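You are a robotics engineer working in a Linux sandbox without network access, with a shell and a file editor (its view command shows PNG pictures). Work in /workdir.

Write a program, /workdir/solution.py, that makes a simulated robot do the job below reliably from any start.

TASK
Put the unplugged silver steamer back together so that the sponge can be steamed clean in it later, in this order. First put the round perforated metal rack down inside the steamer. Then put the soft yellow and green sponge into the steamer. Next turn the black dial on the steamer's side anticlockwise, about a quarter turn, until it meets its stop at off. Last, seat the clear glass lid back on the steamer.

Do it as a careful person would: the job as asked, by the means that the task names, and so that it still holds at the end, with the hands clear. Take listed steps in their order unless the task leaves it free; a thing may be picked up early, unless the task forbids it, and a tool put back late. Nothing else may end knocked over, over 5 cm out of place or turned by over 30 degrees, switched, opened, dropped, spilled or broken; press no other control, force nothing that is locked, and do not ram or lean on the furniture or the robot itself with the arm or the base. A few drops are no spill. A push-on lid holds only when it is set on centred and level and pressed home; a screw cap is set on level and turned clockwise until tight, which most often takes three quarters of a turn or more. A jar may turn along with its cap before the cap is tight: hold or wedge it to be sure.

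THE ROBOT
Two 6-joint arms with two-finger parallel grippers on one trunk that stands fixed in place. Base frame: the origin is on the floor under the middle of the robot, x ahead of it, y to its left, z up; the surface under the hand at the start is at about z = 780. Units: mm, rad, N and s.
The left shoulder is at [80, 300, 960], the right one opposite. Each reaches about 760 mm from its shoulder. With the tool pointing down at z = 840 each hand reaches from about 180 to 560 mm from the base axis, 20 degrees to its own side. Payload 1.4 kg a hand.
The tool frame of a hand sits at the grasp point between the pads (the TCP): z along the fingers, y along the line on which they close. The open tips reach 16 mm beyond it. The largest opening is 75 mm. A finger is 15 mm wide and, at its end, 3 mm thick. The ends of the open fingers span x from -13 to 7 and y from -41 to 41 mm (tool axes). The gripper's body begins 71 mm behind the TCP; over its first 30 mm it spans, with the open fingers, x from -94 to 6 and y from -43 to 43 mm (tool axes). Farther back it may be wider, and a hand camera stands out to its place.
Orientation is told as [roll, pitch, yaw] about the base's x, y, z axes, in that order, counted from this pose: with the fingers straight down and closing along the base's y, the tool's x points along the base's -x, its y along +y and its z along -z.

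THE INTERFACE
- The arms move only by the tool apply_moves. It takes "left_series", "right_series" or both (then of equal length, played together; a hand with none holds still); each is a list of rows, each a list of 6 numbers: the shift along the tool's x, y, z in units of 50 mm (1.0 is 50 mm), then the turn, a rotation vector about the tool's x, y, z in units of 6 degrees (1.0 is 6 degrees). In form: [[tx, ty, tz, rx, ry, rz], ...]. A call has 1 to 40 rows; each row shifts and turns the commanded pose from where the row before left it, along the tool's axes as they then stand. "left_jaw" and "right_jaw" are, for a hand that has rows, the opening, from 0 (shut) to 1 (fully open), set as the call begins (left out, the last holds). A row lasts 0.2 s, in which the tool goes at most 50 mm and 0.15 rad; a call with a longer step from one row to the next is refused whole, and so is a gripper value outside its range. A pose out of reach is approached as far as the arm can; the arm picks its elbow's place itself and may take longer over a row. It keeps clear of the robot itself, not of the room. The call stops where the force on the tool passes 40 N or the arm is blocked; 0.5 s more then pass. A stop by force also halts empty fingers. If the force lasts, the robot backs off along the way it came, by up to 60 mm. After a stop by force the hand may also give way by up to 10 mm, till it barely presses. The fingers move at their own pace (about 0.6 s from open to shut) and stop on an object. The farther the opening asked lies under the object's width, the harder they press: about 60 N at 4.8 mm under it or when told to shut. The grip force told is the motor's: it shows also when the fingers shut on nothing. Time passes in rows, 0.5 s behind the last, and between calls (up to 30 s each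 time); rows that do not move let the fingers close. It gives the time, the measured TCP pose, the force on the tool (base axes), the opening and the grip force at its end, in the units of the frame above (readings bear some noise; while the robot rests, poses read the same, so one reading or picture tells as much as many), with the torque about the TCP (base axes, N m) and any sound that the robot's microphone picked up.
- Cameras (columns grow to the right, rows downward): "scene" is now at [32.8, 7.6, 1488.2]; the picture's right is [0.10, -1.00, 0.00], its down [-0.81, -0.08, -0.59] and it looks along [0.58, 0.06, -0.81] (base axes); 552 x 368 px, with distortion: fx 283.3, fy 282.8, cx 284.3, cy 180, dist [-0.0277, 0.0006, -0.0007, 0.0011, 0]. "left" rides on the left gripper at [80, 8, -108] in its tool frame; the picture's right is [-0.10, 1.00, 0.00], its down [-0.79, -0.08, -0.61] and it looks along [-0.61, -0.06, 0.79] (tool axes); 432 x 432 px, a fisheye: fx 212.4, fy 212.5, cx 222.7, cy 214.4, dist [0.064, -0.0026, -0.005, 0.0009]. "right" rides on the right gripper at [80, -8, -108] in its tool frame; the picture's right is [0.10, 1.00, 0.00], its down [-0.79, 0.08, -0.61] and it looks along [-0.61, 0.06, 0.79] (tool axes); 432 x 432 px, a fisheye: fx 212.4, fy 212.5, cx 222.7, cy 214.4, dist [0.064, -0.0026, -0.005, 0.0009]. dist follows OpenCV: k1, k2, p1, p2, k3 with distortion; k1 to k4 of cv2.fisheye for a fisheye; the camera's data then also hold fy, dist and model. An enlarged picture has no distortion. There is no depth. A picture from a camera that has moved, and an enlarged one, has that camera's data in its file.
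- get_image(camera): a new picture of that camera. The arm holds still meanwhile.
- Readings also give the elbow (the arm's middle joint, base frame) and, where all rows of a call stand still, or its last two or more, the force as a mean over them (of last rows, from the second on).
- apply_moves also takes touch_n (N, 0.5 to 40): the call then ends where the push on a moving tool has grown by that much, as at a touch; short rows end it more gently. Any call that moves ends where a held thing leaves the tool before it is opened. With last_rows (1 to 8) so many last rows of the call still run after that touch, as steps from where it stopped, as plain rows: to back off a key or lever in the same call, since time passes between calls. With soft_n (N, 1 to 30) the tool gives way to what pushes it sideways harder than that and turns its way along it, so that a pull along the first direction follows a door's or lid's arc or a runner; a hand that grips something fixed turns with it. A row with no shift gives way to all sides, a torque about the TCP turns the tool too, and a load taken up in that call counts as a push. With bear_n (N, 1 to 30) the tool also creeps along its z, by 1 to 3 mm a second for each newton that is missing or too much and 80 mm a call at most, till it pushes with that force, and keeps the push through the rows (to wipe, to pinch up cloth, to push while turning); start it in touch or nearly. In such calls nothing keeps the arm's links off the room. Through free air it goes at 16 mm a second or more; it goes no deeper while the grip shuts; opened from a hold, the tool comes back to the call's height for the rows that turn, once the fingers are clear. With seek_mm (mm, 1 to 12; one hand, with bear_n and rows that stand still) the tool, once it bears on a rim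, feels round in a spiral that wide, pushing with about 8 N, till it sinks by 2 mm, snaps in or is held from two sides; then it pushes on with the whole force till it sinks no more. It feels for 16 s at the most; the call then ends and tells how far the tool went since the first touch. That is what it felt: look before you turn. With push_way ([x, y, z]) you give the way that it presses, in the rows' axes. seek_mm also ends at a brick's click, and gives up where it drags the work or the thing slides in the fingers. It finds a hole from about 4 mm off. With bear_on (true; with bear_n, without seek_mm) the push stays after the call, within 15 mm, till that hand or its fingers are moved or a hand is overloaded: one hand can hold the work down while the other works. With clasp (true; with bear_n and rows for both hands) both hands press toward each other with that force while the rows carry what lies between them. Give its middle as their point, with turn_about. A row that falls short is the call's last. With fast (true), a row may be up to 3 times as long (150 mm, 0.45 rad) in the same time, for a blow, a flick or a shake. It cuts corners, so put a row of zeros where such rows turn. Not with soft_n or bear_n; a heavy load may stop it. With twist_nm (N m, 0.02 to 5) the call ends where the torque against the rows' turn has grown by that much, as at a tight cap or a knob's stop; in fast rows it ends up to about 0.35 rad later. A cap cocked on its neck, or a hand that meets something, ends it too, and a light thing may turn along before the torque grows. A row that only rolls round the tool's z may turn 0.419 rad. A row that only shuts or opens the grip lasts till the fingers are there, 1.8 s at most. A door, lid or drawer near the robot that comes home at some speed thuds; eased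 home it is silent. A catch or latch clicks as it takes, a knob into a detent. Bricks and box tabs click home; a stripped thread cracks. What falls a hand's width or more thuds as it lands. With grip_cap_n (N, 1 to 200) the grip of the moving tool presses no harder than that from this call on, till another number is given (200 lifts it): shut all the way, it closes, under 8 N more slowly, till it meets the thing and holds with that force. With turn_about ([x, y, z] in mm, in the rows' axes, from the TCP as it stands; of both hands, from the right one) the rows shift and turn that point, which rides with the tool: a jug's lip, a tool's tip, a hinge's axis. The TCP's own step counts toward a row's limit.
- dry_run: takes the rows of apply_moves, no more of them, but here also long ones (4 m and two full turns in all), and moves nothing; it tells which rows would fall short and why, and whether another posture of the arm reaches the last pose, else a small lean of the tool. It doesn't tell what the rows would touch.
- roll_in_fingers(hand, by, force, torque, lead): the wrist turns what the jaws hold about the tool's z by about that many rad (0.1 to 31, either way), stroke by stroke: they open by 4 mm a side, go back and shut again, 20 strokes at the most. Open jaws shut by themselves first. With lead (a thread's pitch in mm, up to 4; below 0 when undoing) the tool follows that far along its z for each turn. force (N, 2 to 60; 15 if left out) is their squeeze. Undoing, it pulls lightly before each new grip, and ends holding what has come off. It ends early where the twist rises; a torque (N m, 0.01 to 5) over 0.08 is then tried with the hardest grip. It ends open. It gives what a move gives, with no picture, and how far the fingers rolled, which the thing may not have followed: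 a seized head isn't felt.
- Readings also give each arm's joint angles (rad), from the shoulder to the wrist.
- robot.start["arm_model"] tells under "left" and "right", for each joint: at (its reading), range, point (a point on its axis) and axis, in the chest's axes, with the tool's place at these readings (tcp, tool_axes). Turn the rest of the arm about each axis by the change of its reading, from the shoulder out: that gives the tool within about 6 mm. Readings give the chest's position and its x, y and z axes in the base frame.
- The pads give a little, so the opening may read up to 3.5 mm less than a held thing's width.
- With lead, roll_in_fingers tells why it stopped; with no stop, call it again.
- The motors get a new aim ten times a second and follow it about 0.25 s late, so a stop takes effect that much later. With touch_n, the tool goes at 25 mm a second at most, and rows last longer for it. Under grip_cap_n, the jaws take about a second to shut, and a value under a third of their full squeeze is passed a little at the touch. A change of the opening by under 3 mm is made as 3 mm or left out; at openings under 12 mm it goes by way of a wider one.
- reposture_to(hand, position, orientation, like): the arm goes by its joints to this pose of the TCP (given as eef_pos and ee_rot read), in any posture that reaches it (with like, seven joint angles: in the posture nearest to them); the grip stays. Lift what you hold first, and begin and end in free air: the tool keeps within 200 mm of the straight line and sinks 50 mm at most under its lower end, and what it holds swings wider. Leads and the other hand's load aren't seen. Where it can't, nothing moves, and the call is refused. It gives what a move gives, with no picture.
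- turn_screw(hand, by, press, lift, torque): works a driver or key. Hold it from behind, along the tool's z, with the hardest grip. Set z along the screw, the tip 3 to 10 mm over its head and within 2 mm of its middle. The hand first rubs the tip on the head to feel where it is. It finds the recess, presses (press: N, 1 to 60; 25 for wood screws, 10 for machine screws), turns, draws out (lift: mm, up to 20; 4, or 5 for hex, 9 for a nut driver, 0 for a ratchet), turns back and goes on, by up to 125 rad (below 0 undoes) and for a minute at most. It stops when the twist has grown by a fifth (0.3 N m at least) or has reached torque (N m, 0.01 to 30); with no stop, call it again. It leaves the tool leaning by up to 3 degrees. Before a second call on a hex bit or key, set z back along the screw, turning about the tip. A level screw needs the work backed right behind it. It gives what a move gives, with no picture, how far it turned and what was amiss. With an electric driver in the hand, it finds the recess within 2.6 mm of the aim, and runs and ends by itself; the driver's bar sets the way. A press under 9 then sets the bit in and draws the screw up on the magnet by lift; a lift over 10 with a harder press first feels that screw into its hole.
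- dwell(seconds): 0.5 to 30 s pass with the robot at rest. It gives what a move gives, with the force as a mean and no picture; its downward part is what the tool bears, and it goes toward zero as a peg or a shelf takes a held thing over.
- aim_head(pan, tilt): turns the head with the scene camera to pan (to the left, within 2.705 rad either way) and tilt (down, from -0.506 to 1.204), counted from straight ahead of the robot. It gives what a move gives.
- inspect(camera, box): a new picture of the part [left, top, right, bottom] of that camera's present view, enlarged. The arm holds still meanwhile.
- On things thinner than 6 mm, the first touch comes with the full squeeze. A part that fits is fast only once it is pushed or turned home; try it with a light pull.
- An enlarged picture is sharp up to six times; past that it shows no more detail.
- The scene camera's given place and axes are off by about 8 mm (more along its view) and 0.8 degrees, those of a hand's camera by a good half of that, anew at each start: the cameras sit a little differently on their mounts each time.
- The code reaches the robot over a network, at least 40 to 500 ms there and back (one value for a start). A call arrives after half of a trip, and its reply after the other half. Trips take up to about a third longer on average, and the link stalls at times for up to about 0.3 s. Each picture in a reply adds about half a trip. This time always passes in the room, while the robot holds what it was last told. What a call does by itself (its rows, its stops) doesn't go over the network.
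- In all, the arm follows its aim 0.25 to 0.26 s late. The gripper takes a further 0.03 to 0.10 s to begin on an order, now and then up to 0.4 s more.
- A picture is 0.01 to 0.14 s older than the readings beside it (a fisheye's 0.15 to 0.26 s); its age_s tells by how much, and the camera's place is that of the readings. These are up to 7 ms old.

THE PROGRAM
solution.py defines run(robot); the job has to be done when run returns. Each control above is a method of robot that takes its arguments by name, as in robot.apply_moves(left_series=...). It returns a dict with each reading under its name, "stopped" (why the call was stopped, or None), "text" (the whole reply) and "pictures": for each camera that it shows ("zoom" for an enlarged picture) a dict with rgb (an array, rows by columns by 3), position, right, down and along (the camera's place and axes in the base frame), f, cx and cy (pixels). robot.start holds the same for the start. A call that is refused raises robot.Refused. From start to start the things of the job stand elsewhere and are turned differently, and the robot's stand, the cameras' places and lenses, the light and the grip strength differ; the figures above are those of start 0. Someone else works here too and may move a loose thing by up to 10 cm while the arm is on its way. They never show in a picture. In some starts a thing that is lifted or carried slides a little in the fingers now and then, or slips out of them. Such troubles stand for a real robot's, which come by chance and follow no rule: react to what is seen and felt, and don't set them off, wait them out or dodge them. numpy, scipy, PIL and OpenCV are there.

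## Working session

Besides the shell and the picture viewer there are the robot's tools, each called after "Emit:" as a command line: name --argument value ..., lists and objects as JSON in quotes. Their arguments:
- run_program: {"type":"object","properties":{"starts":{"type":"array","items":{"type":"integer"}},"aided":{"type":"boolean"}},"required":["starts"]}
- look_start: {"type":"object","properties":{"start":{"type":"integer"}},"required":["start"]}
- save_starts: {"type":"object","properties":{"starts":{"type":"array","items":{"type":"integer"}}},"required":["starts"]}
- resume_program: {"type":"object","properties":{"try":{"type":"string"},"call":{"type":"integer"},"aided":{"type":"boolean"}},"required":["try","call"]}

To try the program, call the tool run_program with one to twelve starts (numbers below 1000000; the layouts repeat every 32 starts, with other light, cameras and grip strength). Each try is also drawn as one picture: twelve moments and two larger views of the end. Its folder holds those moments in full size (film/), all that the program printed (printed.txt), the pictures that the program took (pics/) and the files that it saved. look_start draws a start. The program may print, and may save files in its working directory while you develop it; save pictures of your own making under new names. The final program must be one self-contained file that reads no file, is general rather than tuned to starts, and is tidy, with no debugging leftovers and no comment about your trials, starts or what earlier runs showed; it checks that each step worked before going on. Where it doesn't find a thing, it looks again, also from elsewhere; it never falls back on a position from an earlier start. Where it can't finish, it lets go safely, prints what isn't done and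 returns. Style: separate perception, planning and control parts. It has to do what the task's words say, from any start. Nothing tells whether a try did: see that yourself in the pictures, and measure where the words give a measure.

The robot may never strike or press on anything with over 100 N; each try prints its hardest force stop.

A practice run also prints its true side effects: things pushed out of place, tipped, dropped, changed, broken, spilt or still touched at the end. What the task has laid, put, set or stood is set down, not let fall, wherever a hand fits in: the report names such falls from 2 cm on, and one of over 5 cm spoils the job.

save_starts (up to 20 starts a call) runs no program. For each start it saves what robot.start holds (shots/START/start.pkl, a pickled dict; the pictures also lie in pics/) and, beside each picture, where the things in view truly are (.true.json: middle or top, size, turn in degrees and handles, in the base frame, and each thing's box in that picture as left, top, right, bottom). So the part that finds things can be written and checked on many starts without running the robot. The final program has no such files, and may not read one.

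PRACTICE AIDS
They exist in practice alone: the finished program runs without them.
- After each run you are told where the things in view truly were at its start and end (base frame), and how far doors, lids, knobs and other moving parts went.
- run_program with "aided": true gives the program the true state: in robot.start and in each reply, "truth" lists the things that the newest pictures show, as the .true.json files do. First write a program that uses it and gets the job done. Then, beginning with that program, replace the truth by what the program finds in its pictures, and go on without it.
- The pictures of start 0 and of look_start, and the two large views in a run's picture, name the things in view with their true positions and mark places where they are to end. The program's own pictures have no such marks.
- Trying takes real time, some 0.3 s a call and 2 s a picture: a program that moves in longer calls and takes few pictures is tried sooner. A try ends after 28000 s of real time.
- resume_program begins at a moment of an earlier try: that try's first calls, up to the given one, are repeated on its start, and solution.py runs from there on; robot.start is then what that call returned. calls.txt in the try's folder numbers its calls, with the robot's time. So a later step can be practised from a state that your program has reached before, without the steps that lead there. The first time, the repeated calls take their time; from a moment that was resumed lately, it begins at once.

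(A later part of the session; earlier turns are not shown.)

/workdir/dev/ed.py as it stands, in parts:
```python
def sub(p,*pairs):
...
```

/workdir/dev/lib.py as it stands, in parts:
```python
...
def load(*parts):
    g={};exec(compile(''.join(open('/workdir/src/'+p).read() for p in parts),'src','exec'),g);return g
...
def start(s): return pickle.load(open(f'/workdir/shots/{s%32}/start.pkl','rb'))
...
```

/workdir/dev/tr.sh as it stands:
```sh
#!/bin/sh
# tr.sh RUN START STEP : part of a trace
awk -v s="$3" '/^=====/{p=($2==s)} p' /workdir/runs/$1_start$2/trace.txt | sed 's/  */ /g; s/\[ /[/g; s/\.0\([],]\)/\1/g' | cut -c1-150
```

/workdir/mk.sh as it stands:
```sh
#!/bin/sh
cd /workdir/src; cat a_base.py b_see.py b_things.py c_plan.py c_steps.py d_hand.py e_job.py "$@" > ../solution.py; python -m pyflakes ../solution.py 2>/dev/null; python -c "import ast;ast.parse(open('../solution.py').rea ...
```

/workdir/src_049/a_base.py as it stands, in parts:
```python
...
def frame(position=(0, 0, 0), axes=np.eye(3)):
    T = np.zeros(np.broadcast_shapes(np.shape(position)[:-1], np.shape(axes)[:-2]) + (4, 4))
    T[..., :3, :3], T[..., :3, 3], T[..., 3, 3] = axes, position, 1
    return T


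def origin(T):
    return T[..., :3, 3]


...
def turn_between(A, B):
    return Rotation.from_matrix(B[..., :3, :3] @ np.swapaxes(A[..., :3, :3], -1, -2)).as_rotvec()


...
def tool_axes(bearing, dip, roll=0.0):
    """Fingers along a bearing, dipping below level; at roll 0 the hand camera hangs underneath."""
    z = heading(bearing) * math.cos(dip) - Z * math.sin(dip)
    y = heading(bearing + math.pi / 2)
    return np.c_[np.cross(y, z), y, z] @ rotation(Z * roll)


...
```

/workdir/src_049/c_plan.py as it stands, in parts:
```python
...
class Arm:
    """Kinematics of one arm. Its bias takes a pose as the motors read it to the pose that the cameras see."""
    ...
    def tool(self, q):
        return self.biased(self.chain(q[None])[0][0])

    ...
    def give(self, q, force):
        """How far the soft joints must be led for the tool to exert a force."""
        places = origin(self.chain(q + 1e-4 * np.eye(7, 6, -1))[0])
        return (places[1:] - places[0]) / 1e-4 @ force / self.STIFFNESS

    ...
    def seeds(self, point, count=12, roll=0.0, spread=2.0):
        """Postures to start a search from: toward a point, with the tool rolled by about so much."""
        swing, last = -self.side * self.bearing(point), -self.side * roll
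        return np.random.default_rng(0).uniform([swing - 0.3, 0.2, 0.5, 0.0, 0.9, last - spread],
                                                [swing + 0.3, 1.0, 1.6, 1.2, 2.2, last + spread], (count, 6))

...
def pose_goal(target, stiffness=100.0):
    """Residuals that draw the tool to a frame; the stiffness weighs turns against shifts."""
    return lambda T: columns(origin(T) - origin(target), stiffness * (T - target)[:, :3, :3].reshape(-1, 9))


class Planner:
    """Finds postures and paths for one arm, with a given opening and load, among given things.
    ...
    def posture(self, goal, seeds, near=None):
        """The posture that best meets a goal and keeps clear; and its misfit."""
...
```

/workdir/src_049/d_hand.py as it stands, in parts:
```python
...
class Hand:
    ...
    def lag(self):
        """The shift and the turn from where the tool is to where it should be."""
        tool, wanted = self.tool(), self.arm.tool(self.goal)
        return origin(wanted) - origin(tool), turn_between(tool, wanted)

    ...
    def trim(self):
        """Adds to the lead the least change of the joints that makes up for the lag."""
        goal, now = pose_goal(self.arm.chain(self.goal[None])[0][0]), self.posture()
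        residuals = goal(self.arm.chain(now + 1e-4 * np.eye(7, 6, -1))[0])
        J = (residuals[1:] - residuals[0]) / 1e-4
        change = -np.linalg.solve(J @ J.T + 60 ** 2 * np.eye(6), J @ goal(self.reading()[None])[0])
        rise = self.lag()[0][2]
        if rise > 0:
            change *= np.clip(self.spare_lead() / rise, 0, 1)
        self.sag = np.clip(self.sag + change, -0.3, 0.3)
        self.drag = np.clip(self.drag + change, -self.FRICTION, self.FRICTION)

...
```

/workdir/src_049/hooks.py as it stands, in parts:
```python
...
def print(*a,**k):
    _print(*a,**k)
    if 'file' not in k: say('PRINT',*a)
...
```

```bash
cd /workdir; for r in 030_start66 031_start39 032_start83 032_start87 037_start93 046_start125 049_start115; do echo $r; grep -A1 "!!.*blocked" runs/$r/trace.txt | grep -v "!!\|^--" | cut -c1-150 | head -4; done; echo; for r in runs/049_start*; do echo $r $(grep "bring_to" $r/trace.txt | head -2 | sed 's/.*lower_lid//' | cut -c1-90| tr '\n' '|'); done
```

```text
030_start66
  172 r settle<pick_sponge [ 403 -178  880][-15  83 -90] lag [0 0 0] 0.1 sag [0 0 0 0 0 0] F [0 0 4] op 74.6
  187 r settle<pick_sponge [ 405 -179  880][-15  83 -89] lag [0 0 0] 0.2 sag [0 0 0 0 0 0] F [-1  0  3] op 74.6
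  202 r settle<pick_sponge [ 403 -178  880][-16  83 -91] lag [-1  0  0] 0.1 sag [0 0 0 0 0 0] F [0 0 5] op 74.6
  217 r settle<pick_sponge [ 402 -178  881][-17  83 -91] lag [0 0 0] 0.1 sag [0 0 0 0 0 0] F [2 2 5] op 74.5
031_start39
  125 r twist<turn_dial [ 402 -205  838][79  8 90] lag [ 0 -1  0] 0.1 sag [0 0 0 0 0 0] F [-1  2  0] op 27.0
  145 r twist<turn_dial [ 407 -218  842][80  8 91] lag [0 0 0] 0.1 sag [0 0 0 0 0 0] F [0 0 0] op 27.0
  166 r twist<turn_dial [ 402 -199  835][80  8 89] lag [0 0 0] 0.1 sag [0 0 0 0 0 0] F [0 0 0] op 27.0
  187 r settle<twist [ 399 -209  834][79  8 89] lag [0 0 0] 0.1 sag [0 0 0 0 0 0] F [-1  2  0] op 27.0
032_start83
  70 l seat_lid<run [ 579  -62 1134][-35  22  -1] lag [0 0 1] 0.1 sag [0 0 0 0 0 0] F [ 0 -1 -2] op 42.4
  109 l settle<seat_lid [ 578  -64 1158][-36  18  -1] lag [ 4 -4 50] 9.6 sag [ 0 -1 -2 -3  0  0] F [ 1  0 -1] op 42.4
  154 l seat_lid<run [ 578  -64 1127][-35  23  -1] lag [0 0 0] 0.1 sag [0 0 0 0 0 0] F [ 1 -1 -2] op 42.3
032_start87
  76 l bring_to<seat_lid [ 624   11 1087][-27  23   1] lag [ 1  0 12] 1.8 sag [ 0 -2 -1 -4  0  0] F [-3  2 -3] op 42.1
  111 l seat_lid<run [ 607   17 1136][-28  25   1] lag [0 0 0] 0.1 sag [0 0 0 0 0 0] F [ 1 -1 -2] op 42.1
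  129 l settle<put_back [ 610   15 1134][-28  22   1] lag [ 6 -2 44] 8.2 sag [ 0 -1 -2 -3  0  0] F [ 1  0 -2] op 42.1
  130 l settle<put_back [ 610   16 1167][-28  19   1] lag [ 6 -3 12] 4.6 sag [ 0 -2 -4 -6  0  0] F [ 1  0 -1] op 42.1
037_start93
  170 l both [ 595  186 1012][ 8 47 -1] lag [0 0 0] 0 V 6.8 err 0 Fz 1 op 15.7
  198 l both [ 617  195 1010][ 6 48 -2] lag [0 0 0] 0 V 6.6 err 0 Fz 2 op 15.9
046_start125
  279 l both [ 607  203 1009][ 9 47 -3] lag [0 0 0] 0 V 6.2 err 0 Fz 0 op 15.3
049_start115
  34 l both [ 596   35 1008][-6 43  0] lag [0 0 0] 0 V 5.1 err 0 Fz -1 op 17.8

runs/049_start107 [ 581 -36 1110][-32 28 6] lag [ 0 -1 3] 0.7 sag [ 0 -1 -2 -4 0 0] F [-7 4 -8] op | [ 586 -40 1089][-33 29 7] lag [-1 -1 -2] 0.4 sag [ 0 -1 -2 -4 0 0] F [ 3 -2 -2] op |
runs/049_start115 [ 578 -71 1116][-36 21 -2] lag [0 3 2] 0.5 sag [ 0 -1 -2 -4 0 0] F [-6 6 -9] op 42.| [ 581 -75 1099][-37 22 -2] lag [ 0 2 -2] 0.3 sag [ 0 -1 -2 -4 0 0] F [ 1 0 -3] op |
runs/049_start116 [ 603 56 1112][-25 28 1] lag [1 0 2] 0.9 sag [ 0 -1 -2 -4 0 0] F [-8 4 -7] op 43.| [ 606 54 1077][-25 28 0] lag [-1 1 11] 1.4 sag [ 0 -1 -2 -4 0 0] F [ 0 1 -6] op |
runs/049_start117 [ 598 0 1119][-31 26 -1] lag [ 2 0 -3] 0.6 sag [ 0 -2 -1 -4 0 0] F [-3 3 -6] op | [ 601 -4 1097][-31 28 -1] lag [ 2 1 -5] 0.5 sag [ 0 -2 -1 -4 0 0] F [-4 2 -8] op |
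runs/049_start118 [ 530 -19 1112][-34 30 -1] lag [2 0 3] 0.8 sag [ 0 -1 -2 -4 0 0] F [ 1 1 -2] op 42.| [ 532 -18 1078][-34 31 -1] lag [ 0 0 10] 1.9 sag [ 0 -1 -2 -4 0 0] F [-2 2 -6] op |
runs/049_start119 [ 604 16 1120][-28 22 1] lag [ 1 -1 7] 1.7 sag [ 0 -1 -2 -3 0 0] F [-7 5 -9] op | [ 612 10 1115][-28 20 2] lag [-4 2 -9] 1.5 sag [ 0 -2 -3 -6 0 0] F [ -8 4 -10] |
runs/049_start120 [ 571 -52 1113][-36 25 1] lag [0 0 2] 0.3 sag [ 0 -1 -2 -4 0 0] F [ -8 7 -10] op | [ 574 -57 1077][-36 27 0] lag [-1 2 15] 1.4 sag [ 0 -1 -2 -4 0 0] F [ -8 6 -11] |
runs/049_start122 [ 490 -28 1109][-34 33 5] lag [-2 0 6] 0.8 sag [ 0 -1 -2 -4 0 0] F [ 3 -2 -2] op | [ 488 -25 1089][-33 32 3] lag [ 0 0 -1] 0.6 sag [ 0 -2 -2 -4 0 0] F [ 5 -5 -2] op |
runs/049_start123 [ 554 52 1111][-26 28 0] lag [ 0 -1 6] 1.8 sag [ 0 -1 -2 -4 1 0] F [ 4 -2 -1] op | [ 552 51 1092][-27 26 0] lag [ 1 1 -3] 0.2 sag [ 0 -2 -2 -5 0 0] F [ 6 -4 1] op |
runs/049_start124 [ 493 -28 1113][-35 30 2] lag [0 0 4] 1.0 sag [ 0 -2 -1 -4 0 0] F [ 9 -6 2] op 42.| [ 491 -28 1081][-35 29 2] lag [0 1 8] 1.4 sag [ 0 -2 -1 -4 0 0] F [ 5 -4 -2] op 42.|
runs/049_start125 [ 640 109 1113][-20 26 -1] lag [-1 2 5] 0.7 sag [ 0 -1 -2 -4 0 0] F [12 -4 3] op | [ 642 109 1091][-20 27 -1] lag [0 0 2] 0.4 sag [ 0 -2 -2 -4 0 0] F [12 -4 2] op 42.|
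runs/049_start126 [ 628 22 1100][-26 25 1] lag [ 1 -3 10] 2.0 sag [ 0 -1 -2 -3 1 0] F [-7 4 -9] op | [ 635 15 1088][-27 25 1] lag [ 0 2 -3] 0.4 sag [ 0 -1 -2 -4 0 0] F [-12 7 -9] |
```

```bash
cd /workdir/src; for f in x3 x4 x5 x6 x10; do echo "# $f"; cat $f.py; done; grep -h "both" ../runs/049_start115/trace.txt | head -24 | cut -c1-120
```

```text
# x3
_attempt=attempt
def attempt(step,*a,**k):
    JOB[0]=step.__self__;say('=====',step.__name__)
    return _attempt(step,*a,**k)
# x4
_gr=Job.grasp_rim
def gr(self,t):
    _gr(self,t)
    for h in self.hands: self.eyes.hand_view(h)
Job.grasp_rim=gr
def run(robot):
    job=JOB[0]=Job(robot);job.prepare();job.find('rack')
    S=job.find('steamer');say('shift',plan_steamer_place([h.arm for h in job.hands],job.things)-origin(S))
    attempt(job.draw_steamer_near,job.recover,3)
    say('moved',origin(job.things['steamer']-S))
    attempt(job.return_steamer,job.recover,1)
    say('left',origin(job.things['steamer']-S))
# x5
def run(robot):
    job=JOB[0]=Job(robot);job.prepare();job.find('rack');S=job.find('steamer')
    hand=job.hands[1];job.pick_rack(hand);hand.arm.forget_bias()
    def plan(lift,seeds): return job.planner(hand,3,'steamer').posture(held(hand.load[1],level_goal(origin(S)+Z*lift)),seeds)[0]
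    job.go(hand,plan(100,hand.goal))
    for lift in(80,50,35):
        hand.settle(4.0);job.weigh(hand,'rack',30,.15,30,turned=True);hand.follow([plan(lift,hand.goal)],8.0)
    hand.settle();job.weigh(hand,'rack',10,.1,10)
    hand.let_go(40);hand.follow(hand.line(Z*30-60*axis(hand.tool(),2)),12.0);job.rest(hand)
    job.find_rack_inside(hand);job.rest(hand)
# x6
def run(robot):
    job=JOB[0]=Job(robot);job.prepare();S=job.find('steamer')
    hand=job.hands[0];job.pick_lid(hand);hand.arm.forget_bias()
    def show(tag):
        job.link.call('get_image',camera='left')
        say('X',tag,origin(hand.reading()).round(),'err',origin(hand.aim-hand.reading()).round(),'%.1f'%np.degrees(norm(turn_between(hand.aim,hand.reading()))),'q',np.degrees(hand.posture())[1:4].round(),'true',(np.array(TRUTH['lid']['centre'])-origin(hand.reading())).round())
    def sync():
        r=job.link.call('reposture_to',hand='left',position=list(np.add(hand.read('eef_pos'),[-30,0,30])),orientation=list(hand.read('ee_rot')),like=hand.read('joint angles'))
    hand.follow(hand.line(Z*(1000-origin(hand.tool())[2])),20.)
    for x in(560,640,700,730,760):
        P=Planner(hand.arm,{},45)
        q=P.posture(held(hand.load[1],level_goal(np.array([x,310,960.]))),hand.goal)[0]
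        hand.sag=np.zeros(6)
        try:
            hand.follow([q],20.);show('at')
            for i in range(2): hand.follow(hand.line(Z*12),15.);show('up')
            hand.link.play({hand:np.zeros((10,6))});show('zero')
        except Trouble as e:
            show('STOP '+str(e)[19:70]);A=moved(hand.reading(),[-30,0,30]);sync();hand.restart();hand.aim=A;show('sync')
    A=moved(hand.reading(),[-30,0,30]);sync();hand.restart();hand.aim=A;show('sync')
    hand.link.play({hand:np.zeros((3,6))});show('zero')
# x10
_find=Eyes.find;HIDE=set()
def find(self,name):
    T=_find(self,name)
    return None if name in HIDE else T
Eyes.find=find
_attempt=attempt
def attempt(step,*a,**k):
    JOB[0]=step.__self__;say('=====',step.__name__)
    r=_attempt(step,*a,**k);HIDE.update(('rack','sponge','lid'));return r
  30 l both [ 597   36 1010][-6 42  0] lag [ 0  0 12] 2 V 4.0 err 44 Fz -8 op 17.8
  30 r both [ 573 -160 1007][-2 52 -1] lag [ 2 -1 14] 2 V 4.0 err 38 Fz -6 op 16.5
  31 l both [ 597   37 1011][-6 43  0] lag [ 0  0 11] 2 V 4.9 err 52 Fz 1 op 17.8
  31 r both [ 573 -160 1008][-2 53 -1] lag [ 2 -1 13] 2 V 5.4 err 46 Fz -9 op 16.5
  32 l both [ 597   37 1011][-6 42  0] lag [ 0  0 11] 2 V 5.1 err 54 Fz -0 op 17.8
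  32 r both [ 573 -160 1008][-2 53 -1] lag [ 2  0 13] 2 V 6.7 err 55 Fz -11 op 16.5
  33 l both [ 597   37 1011][-6 43  0] lag [ 0  0 11] 2 V 5.2 err 54 Fz -3 op 17.8
  33 r both [ 573 -160 1008][-2 53 -1] lag [ 3 -1 13] 3 V 8.0 err 63 Fz -12 op 16.5
  34 l both [ 596   35 1008][-6 43  0] lag [0 0 0] 0 V 5.1 err 0 Fz -1 op 17.8
  34 r both [ 570 -160 1006][-2 53 -1] lag [0 1 1] 0 V 9.2 err 0 Fz -1 op 16.5
  35 l both [ 596   35 1007][-6 42  0] lag [  0   0 -15] 2 V 5.1 err 18 Fz 6 op 17.8
  35 r both [ 570 -160 1005][-2 53 -1] lag [  0   1 -14] 1 V 9.2 err 17 Fz 4 op 16.5
  36 l both [ 596   35 1007][-6 42  0] lag [0 0 0] 0 V 5.1 err 3 Fz -4 op 17.8
  36 r both [ 570 -159 1006][-2 53 -1] lag [ 0  0 -1] 0 V 9.2 err 4 Fz 0 op 16.5
  58 l both [ 593   37 1012][-5 43  0] lag [ 0 -1 11] 2 V 4.0 err 43 Fz -5 op 16.5
  58 r both [ 568 -156 1010][-1 53  1] lag [ 5 -3 13] 3 V 4.0 err 38 Fz -10 op 15.4
  59 l both [ 593   37 1012][-5 43  0] lag [ 0 -1 11] 2 V 4.5 err 48 Fz -8 op 16.5
  59 r both [ 568 -157 1011][-1 52  1] lag [ 5 -2 13] 3 V 5.3 err 47 Fz -10 op 15.4
  60 l both [ 593   37 1013][-5 43  0] lag [ 0 -1 10] 2 V 4.6 err 48 Fz -0 op 16.5
  60 r both [ 568 -157 1011][-1 52  1] lag [ 5 -2 12] 3 V 6.6 err 55 Fz -10 op 15.4
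  61 l both [ 593   37 1012][-5 43  0] lag [ 0 -1 11] 2 V 4.7 err 49 Fz -4 op 16.5
  61 r both [ 568 -157 1011][-1 52  1] lag [ 5 -3 12] 3 V 7.8 err 63 Fz -11 op 15.4
  62 l both [ 593   37 1012][-5 43  0] lag [ 0 -1 11] 2 V 4.6 err 48 Fz -3 op 16.5
  62 r both [ 568 -157 1011][-1 52  1] lag [ 5 -3 12] 3 V 9.0 err 71 Fz -11 op 15.4
```

```bash
cd /workdir/dev; python - <<'E'
from lib import *
g=load('a_base.py','b_see.py','b_things.py','c_plan.py','c_steps.py');globals().update(g)
s=start(119)
for side,p,a,V in(('right',[573,-160,1008],(-2,53,-1),9.2),('left',[597,37,1011],(-6,43,0),5.2),('left',[604,10,1138],(-28,22,1),5)):
    A=Arm(s,side);T=frame(p,tool_axes(*np.radians(a)))
    q,m=Planner(A,{},15).posture(pose_goal(T),A.seeds(np.array(p),8,0,.4))
    d=A.give(q,Z*V);T2=A.tool(q+d)
    print(side,q.round(2).tolist(),m,np.degrees(d),origin(T2-T),np.degrees(turn_between(T,T2)))
E
ls ../runs | head -40 | tr '\n' ' '; grep -l "^X " ../runs/*/trace.txt
```

```text
right [0.31, 0.66, 0.91, 0.95, 1.77, 0.26] 9.08986150419492e-12 [ 0.  -3.4 -3.3 -3.2  1.  -0. ] [15.   1.8 58.9] [ 2.3 -9.7 -0.6]
left [0.52, 0.87, 0.62, 0.87, 1.87, 0.29] 3.2982924920071e-11 [ 0.  -2.1 -2.  -2.4  0.8  0. ] [ 8.5 -2.3 41.9] [-2.8 -6.   0.6]
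left [0.49, 0.64, 0.78, 0.54, 1.57, -0.02] 1.9628529470565943e-11 [ 0.  -2.1 -2.3 -3.5  0.  -0. ] [-0.1  0.1 53. ] [-3.7 -7.   0. ]
003_start4 004_start4 005_start4 006_start4 007_start4 008_start4 009_start4 010_start22 011_start0 011_start1 011_start13 011_start17 011_start2 011_start25 011_start28 011_start29 011_start3 011_start5 011_start7 011_start8 012_start0 012_start1 012_start3 012_start8 013_start3 014_start3 015_start0 015_start3 016_start1 016_start3 016_start8 017_start0 017_start13 017_start17 017_start2 017_start25 017_start28 017_start29 017_start4 017_start5 ../runs/026_start55/trace.txt
../runs/027_start55/trace.txt
../runs/028_start55/trace.txt
```

```bash
cd /workdir; for r in 026 027 028; do echo $r; grep "^X " runs/${r}_start55/trace.txt | cut -c1-200 | head -30; done
```

```text
026
X at aim [ 440.3  198.3 1215.1] err [ 6.  -2.2 26.8] 5.5 q [ 20.5  -3.2  74.3  54.1 105.3   8. ] dq [ 0.1 -0.7 -2.  -3.   0.2 -0.4] F [-2.1, 2.1, -8.3] true-read [  3.7  10.5 -50.3]
X up aim [ 440.2  198.4 1226.8] err [ 5.6 -0.5 25.5] 5.7 q [ 20.7  -1.8  69.9  56.5 105.3   8. ] dq [-0.  -1.  -1.2 -3.5  0.3 -0.5] F [-1.2, 0.8, -8.7] true-read [  4.4  11.1 -50.3]
X up aim [ 440.1  198.5 1238.4] err [ 5.7 -0.7 24.7] 5.5 q [ 20.7  -0.9  66.2  58.3 105.4   7.7] dq [-0.  -0.7 -1.3 -3.5  0.2 -0.4] F [-1.1, 1.4, -6.1] true-read [  4.6  10.8 -50.7]
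X up aim [ 440.1  198.6 1250.1] err [ 4.9 -0.5 25.7] 5.6 q [ 20.7   0.4  62.3  60.2 105.4   7.5] dq [ 0.  -0.8 -1.3 -3.5  0.2 -0.4] F [-1.9, 1.0, -8.0] true-read [  4.8   9.9 -50.4]
X up aim [ 440.   198.7 1261.6] err [ 4.6  0.2 28.1] 5.9 q [ 20.9   1.5  59.1  61.7 105.4   7.2] dq [-0.2 -0.6 -2.1 -3.2  0.2 -0.3] F [-1.1, 1.7, -7.8] true-read [  5.6  10.5 -51.5]
X up aim [ 439.9  198.8 1273.1] err [ 3.5  0.2 27.7] 6.1 q [ 20.8   3.3  54.3  63.9 105.2   7. ] dq [-0.  -1.  -1.5 -3.6  0.5 -0.3] F [0.0, 0.0, -4.5] true-read [  6.6   9.4 -51.4]
X down aim [ 437.   199.9 1264.9] err [ 3.1  1.1 30.7] 7.3 q [ 20.9   1.8  58.2  62.7 105.4   7.3] dq [-0.2 -1.9 -0.3 -4.9  0.3  0.1] F [3.3, -1.1, 1.2] true-read [  5.1  10.2 -51.2]
X down aim [ 437.2  199.9 1253.2] err [ 3.4  0.1 28.5] 6.5 q [ 20.6   0.   62.8  60.1 105.2   7.6] dq [-0.  -1.5 -0.8 -4.2  0.5  0.1] F [2.7, -1.2, -0.4] true-read [  5.2   9.2 -51.7]
X down aim [ 437.4  200.1 1241.5] err [ 3.8  1.5 29.5] 6.4 q [ 20.8  -1.4  67.2  57.8 105.2   8. ] dq [-0.2 -1.4 -1.2 -3.8  0.5 -0.1] F [1.3, -0.7, -3.4] true-read [  4.4   9.4 -51. ]
X at aim [ 536.3   59.9 1211.5] err [ 3.  -3.  29.7] 5.8 q [26.8 30.2 34.6 57.2 90.3 -0.5] dq [-0.1 -1.4 -0.6 -3.7 -0.6 -0.5] F [-5.1, 2.7, -8.8] true-read [  5.7  14.1 -52.8]
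X up aim [ 532.9   61.6 1233.7] err [ 0.4 -1.6 40.3] 7.6 q [26.8 29.5 34.3 56.4 90.4 -0.8] dq [-0.1 -2.5 -0.3 -4.7 -0.7 -0.2] F [5.7, -2.7, 1.6] true-read [  6.5  12.8 -54.4]
X up aim [ 532.1   62.  1244.9] err [-0.3 -0.9 41.2] 7.5 q [26.8 28.3 35.1 54.7 90.3 -0.9] dq [-0.1 -2.1 -1.1 -4.3 -0.6 -0.1] F [-1.7, 0.4, -6.2] true-read [  8.6  12.1 -54.7]
X up aim [ 531.4   62.4 1256.1] err [ 0.3 -1.  38.9] 7.2 q [26.8 27.4 34.9 53.6 90.2 -0.9] dq [-0.1 -1.9 -0.9 -4.4 -0.5 -0.1] F [-3.2, 0.2, -7.7] true-read [  9.9  11.6 -55.2]
X a move fell short: stopped in row 5 (left hand): the arm was blocked; the commanded pose is now the measured one
X stop aim [ 525.3   65.3 1193.7] err [0.  0.  0.1] 0.0 q [26.8 27.7 36.5 56.6 89.9 -0.8] dq [0.  0.  0.  0.  0.1 0. ] F [-0.5, 1.2, -3.9] true-read [  5.7  12.7 -52.6]
X zero rows aim [ 525.3   65.3 1193.7] err [-0.1  0.1  0.2] 0.0 q [26.8 27.7 36.5 56.6 89.9 -0.8] dq [0.  0.  0.  0.  0.1 0. ] F [-1.0, 0.3, -4.5] true-read [  5.6  12.8 -52.5]
X at aim [ 584.4   26.5 1205.4] err [-7.9 -0.1 19.5] 3.1 q [27.4 39.3 28.2 43.8 90.4 -1. ] dq [ 0.2 -4.6  5.8 -4.3 -0.3  0.5] F [-1.0, 1.7, -6.6] true-read [ 11.7  12.4 -61.9]
X up aim [ 579.8   29.  1226.6] err [-7.6  1.1 24.2] 3.9 q [27.5 37.2 29.4 42.4 90.5 -0.9] dq [ 0.1 -4.2  4.6 -4.1 -0.5  0.4] F [0.7, -0.4, -5.9] true-read [ 14.6  11.1 -61.4]
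X up aim [ 578.9   29.4 1237.8] err [-7.5  1.3 23.1] 3.7 q [27.5 36.4 29.5 41.1 90.4 -0.9] dq [ 0.1 -4.   4.5 -4.  -0.4  0.4] F [7.4, -3.8, 1.8] true-read [ 16.6   9.9 -61.7]
X a move fell short: stopped in row 5 (left hand): the arm was blocked; the commanded pose is now the measured one
X stop aim [ 580.7   31.3 1191.5] err [0.  0.1 0.2] 0.1 q [27.4 36.2 31.4 44.4 90.3 -0.7] dq [ 0.   0.  -0.1  0.   0.   0. ] F [1.3, -1.0, -1.7] true-read [ 12.3  10.8 -58.3]
027
X at read [ 435.1  198.4 1161. ] err [ 4.4 -0.1 23.7] 4.9 q [-2.1 79.7 52.3] F [-2.6, 1.1, -7.0] t 51.4
X zero3 read [ 435.1  198.3 1161. ] err [ 4.4 -0.  23.7] 4.9 q [-2.1 79.7 52.3] F [-1.4, 2.0, -7.9] t 52.5
X zero10 read [ 435.2  198.2 1161.2] err [ 4.3  0.1 23.5] 4.9 q [-2.  79.6 52.3] F [-2.5, 1.8, -7.5] t 55.1
X up read [ 435.1  197.8 1172. ] err [ 4.4  0.5 22.7] 4.7 q [-1.  76.  54.7] F [-2.5, 3.1, -9.0] t 55.9
X zero3 read [ 435.1  197.8 1172.1] err [ 4.4  0.5 22.6] 4.7 q [-1.  76.  54.7] F [-1.8, 1.6, -7.6] t 57.1
X up read [ 434.8  197.9 1182.4] err [ 4.7  0.4 22.3] 4.7 q [ 0.3 71.9 57.5] F [-2.7, 3.0, -10.0] t 57.9
X zero3 read [ 434.9  198.  1182.4] err [ 4.6  0.3 22.3] 4.7 q [ 0.3 71.9 57.5] F [-1.6, 2.4, -7.7] t 59.1
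X up read [ 435.9  197.5 1193.4] err [ 3.6  0.8 21.3] 4.6 q [ 2.  67.4 60.2] F [-2.8, 2.4, -9.0] t 59.9
X zero3 read [ 435.9  197.4 1193.5] err [ 3.6  0.9 21.2] 4.6 q [ 2.  67.4 60.2] F [-2.6, 2.1, -8.6] t 61.1
X at read [ 515.2   99.7 1156.8] err [ 5.5 -2.2 28.8] 5.8 q [19.8 55.6 50.4] F [-3.8, 3.6, -7.8] t 64.3
X zero3 read [ 515.2   99.7 1156.9] err [ 5.5 -2.2 28.7] 5.8 q [19.8 55.7 50.4] F [-0.2, 0.1, -3.8] t 65.5
X zero10 read [ 515.2   99.7 1156.8] err [ 5.5 -2.2 28.8] 5.8 q [19.8 55.7 50.4] F [0.4, -0.5, -3.9] t 68.1
X up read [ 514.6   99.8 1169.9] err [ 6.1 -2.3 25.7] 5.1 q [20.9 51.1 53.1] F [-8.8, 6.3, -13.3] t 68.8
X zero3 read [ 514.6   99.9 1170.2] err [ 6.1 -2.4 25.4] 5.1 q [20.9 51.1 53.1] F [-4.9, 3.2, -8.7] t 70.0
X up read [ 516.    99.3 1179.9] err [ 4.7 -1.8 25.7] 5.1 q [23.6 44.5 57.1] F [-7.0, 4.8, -13.3] t 70.8
X zero3 read [ 515.9   99.2 1180.2] err [ 4.8 -1.7 25.4] 5.1 q [23.6 44.5 57.1] F [-4.1, 3.5, -8.9] t 72.0
X up read [ 515.8   98.9 1189.4] err [ 4.9 -1.4 26.2] 5.1 q [26.3 37.5 61.3] F [-7.5, 5.2, -12.2] t 72.8
X zero3 read [ 515.7   99.  1189.6] err [ 5.  -1.5 26. ] 5.0 q [26.3 37.5 61.3] F [-3.2, 3.7, -9.5] t 74.0
X at read [ 554.7   63.6 1150.6] err [ 6.1 -1.4 32.6] 6.2 q [33.9 35.3 55.1] F [-8.3, 3.8, -12.2] t 76.6
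X zero3 read [ 554.7   63.7 1150.9] err [ 6.1 -1.5 32.3] 6.2 q [33.8 35.3 55.1] F [-4.6, 1.2, -7.9] t 77.8
X zero10 read [ 554.8   63.7 1151. ] err [ 6.  -1.5 32.2] 6.2 q [33.8 35.3 55.1] F [-4.0, 1.8, -7.2] t 80.4
X up read [ 555.2   63.8 1172.4] err [ 5.6 -1.6 20.8] 4.2 q [37.7 24.  60.5] F [-7.4, 3.5, -8.9] t 81.2
X zero3 read [ 555.8   63.3 1165. ] err [ 5.  -1.1 28.2] 5.2 q [38.1 24.5 60.7] F [-7.0, 2.7, -10.5] t 82.4
X up BLOCK stopped in row 1 ( read [ 556.3   62.  1119.9] err [-0.5  1.3 45.1] 7.2 q [41.1 26.  63.3] F [8.6, -5.4, 3.3] t 83.4
X clock: 83.4
X zero3 read [ 557.2   61.8 1127.8] err [-1.4  1.5 37.2] 5.8 q [40.7 25.7 62.7] F [8.7, -4.9, 4.0] t 84.6
X up BLOCK stopped in row 1 ( read [ 556.    60.6 1133.2] err [ 1.2  1.2 -5.4] 1.8 q [39.4 27.2 61.5] F [-2.8, 0.1, -4.8] t 85.9
X zero3 read [ 555.    61.  1120.7] err [2.2 0.8 7.1] 1.8 q [39.7 28.6 61.7] F [10.1, -6.1, 5.2] t 87.1
X at read [ 577.    42.5 1140.1] err [ 6.5 -1.1 41. ] 6.9 q [35.6 38.4 46.5] F [-6.2, 3.4, -9.9] t 90.0
X zero3 read [ 577.3   43.3 1140.6] err [ 6.2 -1.9 40.5] 6.9 q [35.6 38.4 46.4] F [-0.8, -0.7, -7.3] t 91.2
028
X at [549. 311. 989.] err [13.  2. 28.] 5.2 q [ 14. 102.  11.] true [  2.   2. -47.]
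X up [547. 311. 995.] err [12.  2. 39.] 6.9 q [ 14. 100.  14.] true [  2.   2. -48.]
X up [ 548.  311. 1006.] err [10.  2. 40.] 6.8 q [14. 98. 16.] true [  3.   2. -48.]
X zero [ 548.  311. 1007.] err [10.  2. 40.] 6.6 q [14. 98. 16.] true [  3.   2. -48.]
X at [628. 310. 985.] err [14.  3. 31.] 5.7 q [30. 81. 15.] true [  2.   1. -48.]
X up [628. 310. 994.] err [11.  3. 40.] 6.8 q [30. 78. 18.] true [  2.   1. -48.]
X up [ 627.  311. 1001.] err [11.  3. 46.] 7.4 q [30. 77. 19.] true [  2.   1. -50.]
X zero [ 628.  311. 1002.] err [11.  3. 46.] 7.4 q [30. 77. 19.] true [  2.   1. -50.]
X at [686. 311. 979.] err [13.  3. 34.] 5.7 q [44. 59. 21.] true [ -0.  -0. -49.]
X up [688. 312. 996.] err [12.  2. 34.] 6.1 q [44. 56. 24.] true [  0.  -0. -50.]
X up [ 688.  312. 1001.] err [11.  2. 43.] 6.9 q [44. 54. 26.] true [ -0.   0. -51.]
X zero [ 688.  312. 1001.] err [11.  2. 43.] 6.9 q [44. 54. 26.] true [ -0.   0. -51.]
X at [718. 312. 979.] err [11.  1. 35.] 5.8 q [55. 40. 29.] true [ -7.  -0. -53.]
X up [719. 313. 986.] err [11.  1. 41.] 6.6 q [55. 38. 31.] true [-10.  -1. -54.]
X up [ 719.  313. 1006.] err [ 9.  1. 33.] 5.7 q [55. 35. 32.] true [-10.  -1. -55.]
X zero [ 720.  313. 1006.] err [ 9.  1. 33.] 5.7 q [55. 35. 32.] true [-10.   0. -55.]
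X at [742. 313. 970.] err [11.  1. 43.] 6.9 q [60. 34. 27.] true [-13.  -1. -57.]
X up [742. 312. 976.] err [ 9.  2. 60.] 8.5 q [60. 34. 26.] true [-12.  -0. -59.]
X STOP stopped in row 5 (left hand): the arm was blocked;  [729. 312. 956.] err [0. 0. 0.] 0.0 q [60. 35. 30.] true [-15.  -1. -53.]
X sync [684. 312. 938.] err [14.  0. 48.] 8.0 q [52. 50. 32.] true [  6.  -1. -18.]
X sync [642. 312. 934.] err [12.  0. 33.] 5.9 q [45. 59. 35.] true [  8.  -2. -12.]
X zero [642. 311. 933.] err [12.  1. 35.] 6.0 q [45. 60. 34.] true [-10.  -2. -42.]
```

```bash
cd /workdir; python - <<'E'
import sys;sys.path.insert(0,'dev')
from ed import sub
sub('d_hand.py',('''        """Adds to the lead the least change of the joints that makes up for the lag."""''','''        """Adds to the lead that is in force the least change of the joints that makes up for the lag."""'''),
("self.sag = np.clip(self.sag + change, -0.3, 0.3)","self.sag = np.clip(self.command - self.goal - self.drag + change, -0.3, 0.3)"))
E
grep -n "self.command - self.goal" src/d_hand.py; ./mk.sh hooks.py x3.py; cat dev/ed.py
```

```text
164:        self.sag = np.clip(self.command - self.goal - self.drag + change, -0.3, 0.3)
def sub(p,*pairs):
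    p='/workdir/src/'+p;s=open(p).read()
    for a,b in pairs:
        if isinstance(a,tuple):
            i=s.index(a[0]);j=s.index(a[1],i) if a[1] else len(s);s=s[:i]+b+s[j:]
        else:
            assert a in s,(p,a);s=s.replace(a,b)
    open(p,'w').write(s)
```

Emit:
run_program --starts '[119,87,55,115]' --aided true

```text
start 119: the program ran to its end; ended at 727 s after 291 calls; force stops 0; side effects: none; picture: runs/050_start119/film.png
truly, at the start (base frame, mm): steaming rack middle [616.0, -226.0, 810.0], turned 169.0 degrees; food steamer middle [626.0, 26.0, 900.0], turned -91.0 degrees; sponge middle [374.0, -233.0, 796.0]; food steamer heat dial middle [511.0, 28.0, 832.0], turned to 120.0 degrees (shut 210.0, open 0.0); food steamer lid middle [416.0, 350.0, 811.0], turned -2.0 degrees; net mat middle [747.0, -492.0, 782.0], its own corners [[898.0, -630.0, 783.0], [901.0, -357.0, 781.0], [612.0, -339.0, 781.0], [593.0, -627.0, 782.0]], 100% lying open
truly, at the end (base frame, mm): food steamer middle [617.0, 17.0, 900.0], turned -90.0 degrees; food steamer heat dial middle [502.0, 18.0, 832.0], turned to 210.0 degrees (shut 210.0, open 0.0); food steamer lid middle [618.0, 16.0, 1045.0], turned -76.0 degrees
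truly, parts that move: food steamer heat dial turns from 210 (shut) to 0 (open) degrees: 120 at the start, 118.1 to 210 on the way, 210 at the end
put_rack: a move fell short: stopped in row 3 (left hand): the arm was blocked; the commanded pose is now the measured one
put_rack: a move fell short: stopped in row 5 (right hand): the held thing left the tool; the commanded pose is now the measured one
return_steamer: a move fell short: stopped in row 7 (left hand): the held thing left the tool; the commanded pose is now the measured one

start 87: the program ran to its end; ended at 845 s after 350 calls; force stops 0; side effects: none; picture: runs/050_start87/film.png
truly, at the start (base frame, mm): steaming rack middle [616.0, -226.0, 810.0], turned 169.0 degrees; food steamer middle [626.0, 26.0, 900.0], turned -91.0 degrees; sponge middle [374.0, -233.0, 796.0]; food steamer heat dial middle [511.0, 28.0, 832.0], turned to 120.0 degrees (shut 210.0, open 0.0); food steamer lid middle [416.0, 350.0, 811.0], turned -2.0 degrees; net mat middle [747.0, -492.0, 782.0], its own corners [[898.0, -630.0, 783.0], [901.0, -357.0, 781.0], [612.0, -339.0, 781.0], [593.0, -627.0, 782.0]], 100% lying open
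truly, at the end (base frame, mm): food steamer middle [620.0, 17.0, 900.0], turned -91.0 degrees; food steamer heat dial middle [504.0, 18.0, 832.0], turned to 209.9 degrees (shut 210.0, open 0.0); food steamer lid middle [618.0, 16.0, 1045.0], turned -71.0 degrees
truly, parts that move: food steamer heat dial turns from 210 (shut) to 0 (open) degrees: 120 at the start, 118.9 to 210 on the way, 209.9 at the end
return_steamer: a move fell short: stopped in row 6 (right hand): the held thing left the tool; the commanded pose is now the measured one
return_steamer: a move fell short: stopped in row 5 (left hand): the held thing left the tool; the commanded pose is now the measured one
return_steamer: a move fell short: stopped in row 7 (right hand): the held thing left the tool; the commanded pose is now the measured one
put_lid: a move fell short: stopped in row 5 (left hand): the held thing left the tool; the commanded pose is now the measured one

start 55: the program ran to its end; ended at 600 s after 268 calls; force stops 0; side effects: none; picture: runs/050_start55/film.png
truly, at the start (base frame, mm): steaming rack middle [616.0, -226.0, 810.0], turned 169.0 degrees; food steamer middle [626.0, 26.0, 900.0], turned -91.0 degrees; sponge middle [374.0, -233.0, 796.0]; food steamer heat dial middle [511.0, 28.0, 832.0], turned to 120.0 degrees (shut 210.0, open 0.0); food steamer lid middle [416.0, 350.0, 811.0], turned -2.0 degrees; net mat middle [747.0, -492.0, 782.0], its own corners [[898.0, -630.0, 783.0], [901.0, -357.0, 781.0], [612.0, -339.0, 781.0], [593.0, -627.0, 782.0]], 100% lying open
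truly, at the end (base frame, mm): food steamer middle [620.0, 19.0, 900.0], turned -91.0 degrees; food steamer heat dial middle [505.0, 21.0, 832.0], turned to 209.5 degrees (shut 210.0, open 0.0); food steamer lid middle [623.0, 17.0, 1045.0], turned -64.0 degrees
truly, parts that move: food steamer heat dial turns from 210 (shut) to 0 (open) degrees: 120 at the start, 119.9 to 210 on the way, 209.5 at the end
return_steamer: a move fell short: stopped in row 4 (right hand): the held thing left the tool; the commanded pose is now the measured one

start 115: the program ran to its end; ended at 554 s after 259 calls; force stops 0; side effects: none; picture: runs/050_start115/film.png
truly, at the start (base frame, mm): steaming rack middle [645.0, -337.0, 810.0], turned 6.0 degrees; food steamer middle [589.0, -69.0, 900.0], turned -75.0 degrees; sponge middle [474.0, -373.0, 796.0]; food steamer heat dial middle [477.0, -98.0, 832.0], turned to 120.0 degrees (shut 210.0, open 0.0); food steamer lid middle [398.0, 248.0, 811.0], turned -142.0 degrees
truly, at the end (base frame, mm): food steamer middle [588.0, -77.0, 900.0], turned -80.0 degrees; food steamer heat dial middle [474.0, -98.0, 832.0], turned to 210.0 degrees (shut 210.0, open 0.0); food steamer lid middle [587.0, -78.0, 1045.0], turned 160.0 degrees
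truly, parts that move: food steamer heat dial turns from 210 (shut) to 0 (open) degrees: 120 at the start, 118.6 to 210 on the way, 210 at the end
```

```bash
cd /workdir; (cd dev; python sm.py 050 | cut -c1-150); sh dev/tr.sh 050 87 return_steamer | cut -c1-130 | grep -v "fit\|TRUE food\|go<\|leave<" | head -90
```

```text
55 pot [626  26] moved 9 rack [3, -1, 865] t0.0 .71/46(45) .85/44(45) .93/1(0) sponge [-17, -9, 911] t dial 209.5 lid [3, -2, 1045] t0.0
        !! 161 stopped in row 4 (right hand): the held thing left the tool; the commanded pose is now the measured on
       return_steamer: a move fell short: stopped in row 4 (right hand): the held thing lef
87 pot [626  26] moved 11 rack [2, -1, 865] t0.0 .83/46(45) .83/45(45) .92/2(0) sponge [-23, -4, 911] t dial 209.9 lid [-2, -1, 1045] t0.0
        !! 164 stopped in row 6 (right hand): the held thing left the tool; the commanded pose is now the measured on
       return_steamer: a move fell short: stopped in row 6 (right hand): the held thing lef
        !! 195 stopped in row 5 (left hand): the held thing left the tool; the commanded pose is now the measured one
       return_steamer: a move fell short: stopped in row 5 (left hand): the held thing left
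        !! 223 stopped in row 7 (right hand): the held thing left the tool; the commanded pose is now the measured on
       return_steamer: a move fell short: stopped in row 7 (right hand): the held thing lef
        !! 307 stopped in row 5 (left hand): the held thing left the tool; the commanded pose is now the measured one
       put_lid: a move fell short: stopped in row 5 (left hand): the held thing left the to
115 pot [589 -69] moved 8 rack [1, -2, 865] t0.0 .64/56(56) .81/46(46) .91/1(0) sponge [-17, -8, 911] t dial 210.0 lid [-1, -1, 1045] t0.0
119 pot [626  26] moved 13 rack [1, -1, 865] t0.0 .78/47(45) .81/44(45) .88/1(0) sponge [-25, -7, 911] t dial 210.0 lid [1, -1, 1045] t0.0
        !! 34 stopped in row 3 (left hand): the arm was blocked; the commanded pose is now the measured one [('stoppe
       put_rack: a move fell short: stopped in row 3 (left hand): the arm was blocked; the 
        !! 64 stopped in row 5 (right hand): the held thing left the tool; the commanded pose is now the measured one
       put_rack: a move fell short: stopped in row 5 (right hand): the held thing left the 
        !! 187 stopped in row 7 (left hand): the held thing left the tool; the commanded pose is now the measured one
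       return_steamer: a move fell short: stopped in row 7 (left hand): the held thing left
        !! 280 stopped in row 4 (left hand): the arm was blocked; the commanded pose is now the measured one [('stopp
===== return_steamer
 152 l grasp_rim<carry_steamer [477 105 1038][1 46 0] lag [1 0 0] 0.2 sag [0 0 0 0 0 0] F [-2 0 3] op 52.5
 153 l grasp_rim<carry_steamer [495 106 1007][1 46 0] lag [1 -1 1] 0.1 sag [0 0 0 0 0 0] F [-2 -1 1] op 52.5
 154 r grasp_rim<carry_steamer [476 -93 1038][1 34 0] lag [1 1 0] 0.3 sag [0 0 0 0 0 0] F [0 0 2] op 51.7
 155 r grasp_rim<carry_steamer [498 -94 1005][1 35 -1] lag [3 2 3] 0.8 sag [0 0 0 0 0 0] F [-4 -1 -1] op 51.7
 156 r settle<grasp_rim [502 -91 1008][2 34 0] lag [-2 -1 0] 0.3 sag [0 0 0 0 0 0] F [-5 -2 -3] op 51.7
 157 l jaw grip<grasp_rim [495 108 1007][2 47 1] op 16.6
 158 r jaw grip<grasp_rim [503 -88 1009][3 34 1] op 16.1
 TRUE rack c [496, 10, 865] y -172.0 t 0
 TRUE steamer c [493, 11, 900] y -94.0 t 0
 TRUE sponge c [474, 8, 911]
 TRUE dial c [378, 19, 832] n 120.0
 159 l both [491 107 1010][1 49 1] lag [3 0 13] 3 V 4.0 err 44 Fz -11 op 16.6
 159 r both [496 -89 1012][4 37 1] lag [7 1 14] 3 V 4.0 err 52 Fz -11 op 15.6
 TRUE rack c [494, 11, 865] y -172.0 t 0
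 TRUE steamer c [492, 12, 900] y -94.0 t 0
 TRUE sponge c [473, 9, 911]
 TRUE dial c [376, 19, 833] n 120.0
 160 l both [490 107 1010][1 49 1] lag [5 1 13] 3 V 4.9 err 50 Fz -11 op 16.6
 160 r both [495 -88 1012][4 37 1] lag [9 0 14] 4 V 5.4 err 63 Fz -10 op 15.6
 TRUE rack c [494, 10, 865] y -172.0 t 0
 TRUE steamer c [491, 12, 900] y -93.0 t 0
 TRUE sponge c [472, 9, 911]
 161 l both [490 107 1010][1 49 1] lag [5 0 12] 3 V 5.1 err 52 Fz -10 op 16.6
 161 r both [495 -89 1012][4 37 1] lag [8 1 14] 4 V 6.8 err 74 Fz -15 op 15.6
 TRUE rack c [493, 9, 865] y -172.0 t 0
 TRUE steamer c [491, 11, 901] y -94.0 t 0
 TRUE sponge c [472, 8, 912]
 TRUE dial c [375, 17, 833] n 120.0
 162 l both [490 107 1010][1 49 1] lag [5 1 12] 3 V 5.2 err 53 Fz -11 op 16.6
 162 r both [495 -90 1014][4 37 1] lag [9 2 12] 4 V 7.4 err 77 Fz -10 op 15.6
 TRUE rack c [512, 9, 866] y -172.0 t 1
 TRUE steamer c [509, 10, 901] y -93.0 t 1
 TRUE sponge c [491, 7, 912]
 TRUE dial c [394, 16, 835] n 120.0
 163 l both [509 109 1010][1 49 1] lag [10 1 13] 4 V 5.3 err 52 Fz -10 op 16.6
 163 r both [515 -89 1015][4 37 0] lag [15 3 11] 5 V 7.7 err 74 Fz -12 op 15.6
 TRUE rack c [524, 11, 865] y -174.0 t 0
 TRUE steamer c [521, 13, 900] y -95.0 t 0
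 TRUE sponge c [501, 10, 911]
 TRUE dial c [406, 23, 832] n 120.0
 !! 164 stopped in row 6 (right hand): the held thing left the tool; the commanded pose is now the measured one [('stopped in row 
 164 l both [523 109 1007][-1 51 2] lag [0 0 1] 0 V 5.5 err 0 Fz 1 op 16.6
 164 r both [567 -78 1075][5 25 5] lag [0 0 0] 0 V 8.1 err 0 Fz 0 op 0.0
 165 l both [523 109 1006][-1 50 1] lag [0 0 -14] 1 V 5.5 err 20 Fz 8 op 16.6
 165 r both [567 -77 1058][4 25 5] lag [0 0 2] 0 V 8.1 err 5 Fz -2 op 0.0
 166 l both [523 110 1006][-1 50 1] lag [0 0 -1] 0 V 5.5 err 7 Fz 1 op 16.6
 166 r both [567 -77 1058][4 25 5] lag [0 0 0] 0 V 8.1 err 6 Fz 0 op 0.0
PRINT return_steamer: a move fell short: stopped in row 6 (right hand): the held thing left the tool; the commanded pose is now th
 182 l grasp_rim<carry_steamer [499 105 1039][1 46 0] lag [1 0 0] 0.3 sag [0 0 0 0 0 0] F [0 -1 2] op 51.5
 183 l grasp_rim<carry_steamer [515 106 1007][2 47 0] lag [2 -1 1] 0.5 sag [0 0 0 0 0 0] F [-4 1 0] op 51.5
 184 r grasp_rim<carry_steamer [498 -92 1037][1 34 0] lag [1 0 1] 0.3 sag [0 0 0 0 0 0] F [2 3 3] op 51.7
 185 r grasp_rim<carry_steamer [520 -93 1004][1 35 -1] lag [2 1 4] 0.6 sag [0 0 0 0 0 0] F [-4 -2 -1] op 51.7
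 186 r settle<grasp_rim [526 -91 1011][2 34 0] lag [-3 -1 -3] 0.7 sag [0 0 0 0 0 0] F [-5 -2 -2] op 51.7
 187 r settle<grasp_rim [523 -91 1009][2 34 0] lag [-1 -1 -1] 0.2 sag [0 0 0 0 0 0] F [1 1 0] op 51.7
 TRUE rack c [524, 12, 865] y -174.0 t 0
 TRUE dial c [406, 24, 832] n 120.0
 188 l jaw grip<grasp_rim [516 107 1006][2 47 0] op 15.9
 TRUE rack c [524, 11, 865] y -174.0 t 0
 TRUE steamer c [521, 13, 900] y -96.0 t 0
 189 r jaw grip<grasp_rim [523 -88 1009][2 34 1] op 15.6
 TRUE rack c [519, 11, 865] y -175.0 t 0
 TRUE steamer c [517, 12, 900] y -96.0 t 0
 TRUE sponge c [497, 10, 911]
 TRUE dial c [402, 24, 832] n 120.0
 190 l both [514 107 1010][2 48 0] lag [2 1 12] 2 V 4.0 err 43 Fz -12 op 15.6
 190 r both [518 -89 1011][2 36 1] lag [5 0 14] 2 V 4.0 err 52 Fz -12 op 15.3
 TRUE rack c [517, 11, 865] y -175.0 t 0
 TRUE steamer c [515, 12, 900] y -96.0 t 0
 TRUE sponge c [495, 10, 911]
 TRUE dial c [400, 25, 832] n 120.0
 191 l both [513 107 1011][2 49 0] lag [3 1 12] 2 V 5.0 err 50 Fz -8 op 15.6
 191 r both [516 -89 1011][2 37 1] lag [8 0 14] 3 V 5.4 err 63 Fz -13 op 15.1
 TRUE rack c [516, 10, 865] y -175.0 t 0
 TRUE steamer c [514, 11, 900] y -97.0 t 0
 TRUE sponge c [494, 10, 911]
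 TRUE dial c [399, 24, 832] n 120.0
 192 l both [513 107 1011][2 49 0] lag [4 1 12] 3 V 5.3 err 52 Fz -11 op 15.6
 192 r both [515 -89 1012][3 37 1] lag [9 0 13] 3 V 6.8 err 74 Fz -12 op 15.1
 TRUE dial c [399, 24, 833] n 120.0
 193 l both [512 107 1010][2 49 0] lag [4 1 12] 3 V 5.3 err 53 Fz -12 op 15.6
 193 r both [515 -89 1012][3 37 1] lag [9 1 13] 3 V 7.4 err 78 Fz -13 op 15.1
 TRUE rack c [534, 9, 866] y -174.0 t 1
 TRUE steamer c [531, 11, 901] y -96.0 t 1
 TRUE sponge c [512, 9, 912]
 TRUE dial c [416, 21, 834] n 120.0
 194 l both [530 108 1010][2 49 -1] lag [11 3 12] 4 V 5.3 err 52 Fz -9 op 15.6
 194 r both [536 -89 1014][3 37 1] lag [15 3 11] 4 V 7.6 err 74 Fz -13 op 15.1
 TRUE rack c [543, 7, 867] y -170.0 t 1
 TRUE steamer c [541, 9, 902] y -92.0 t 1
```

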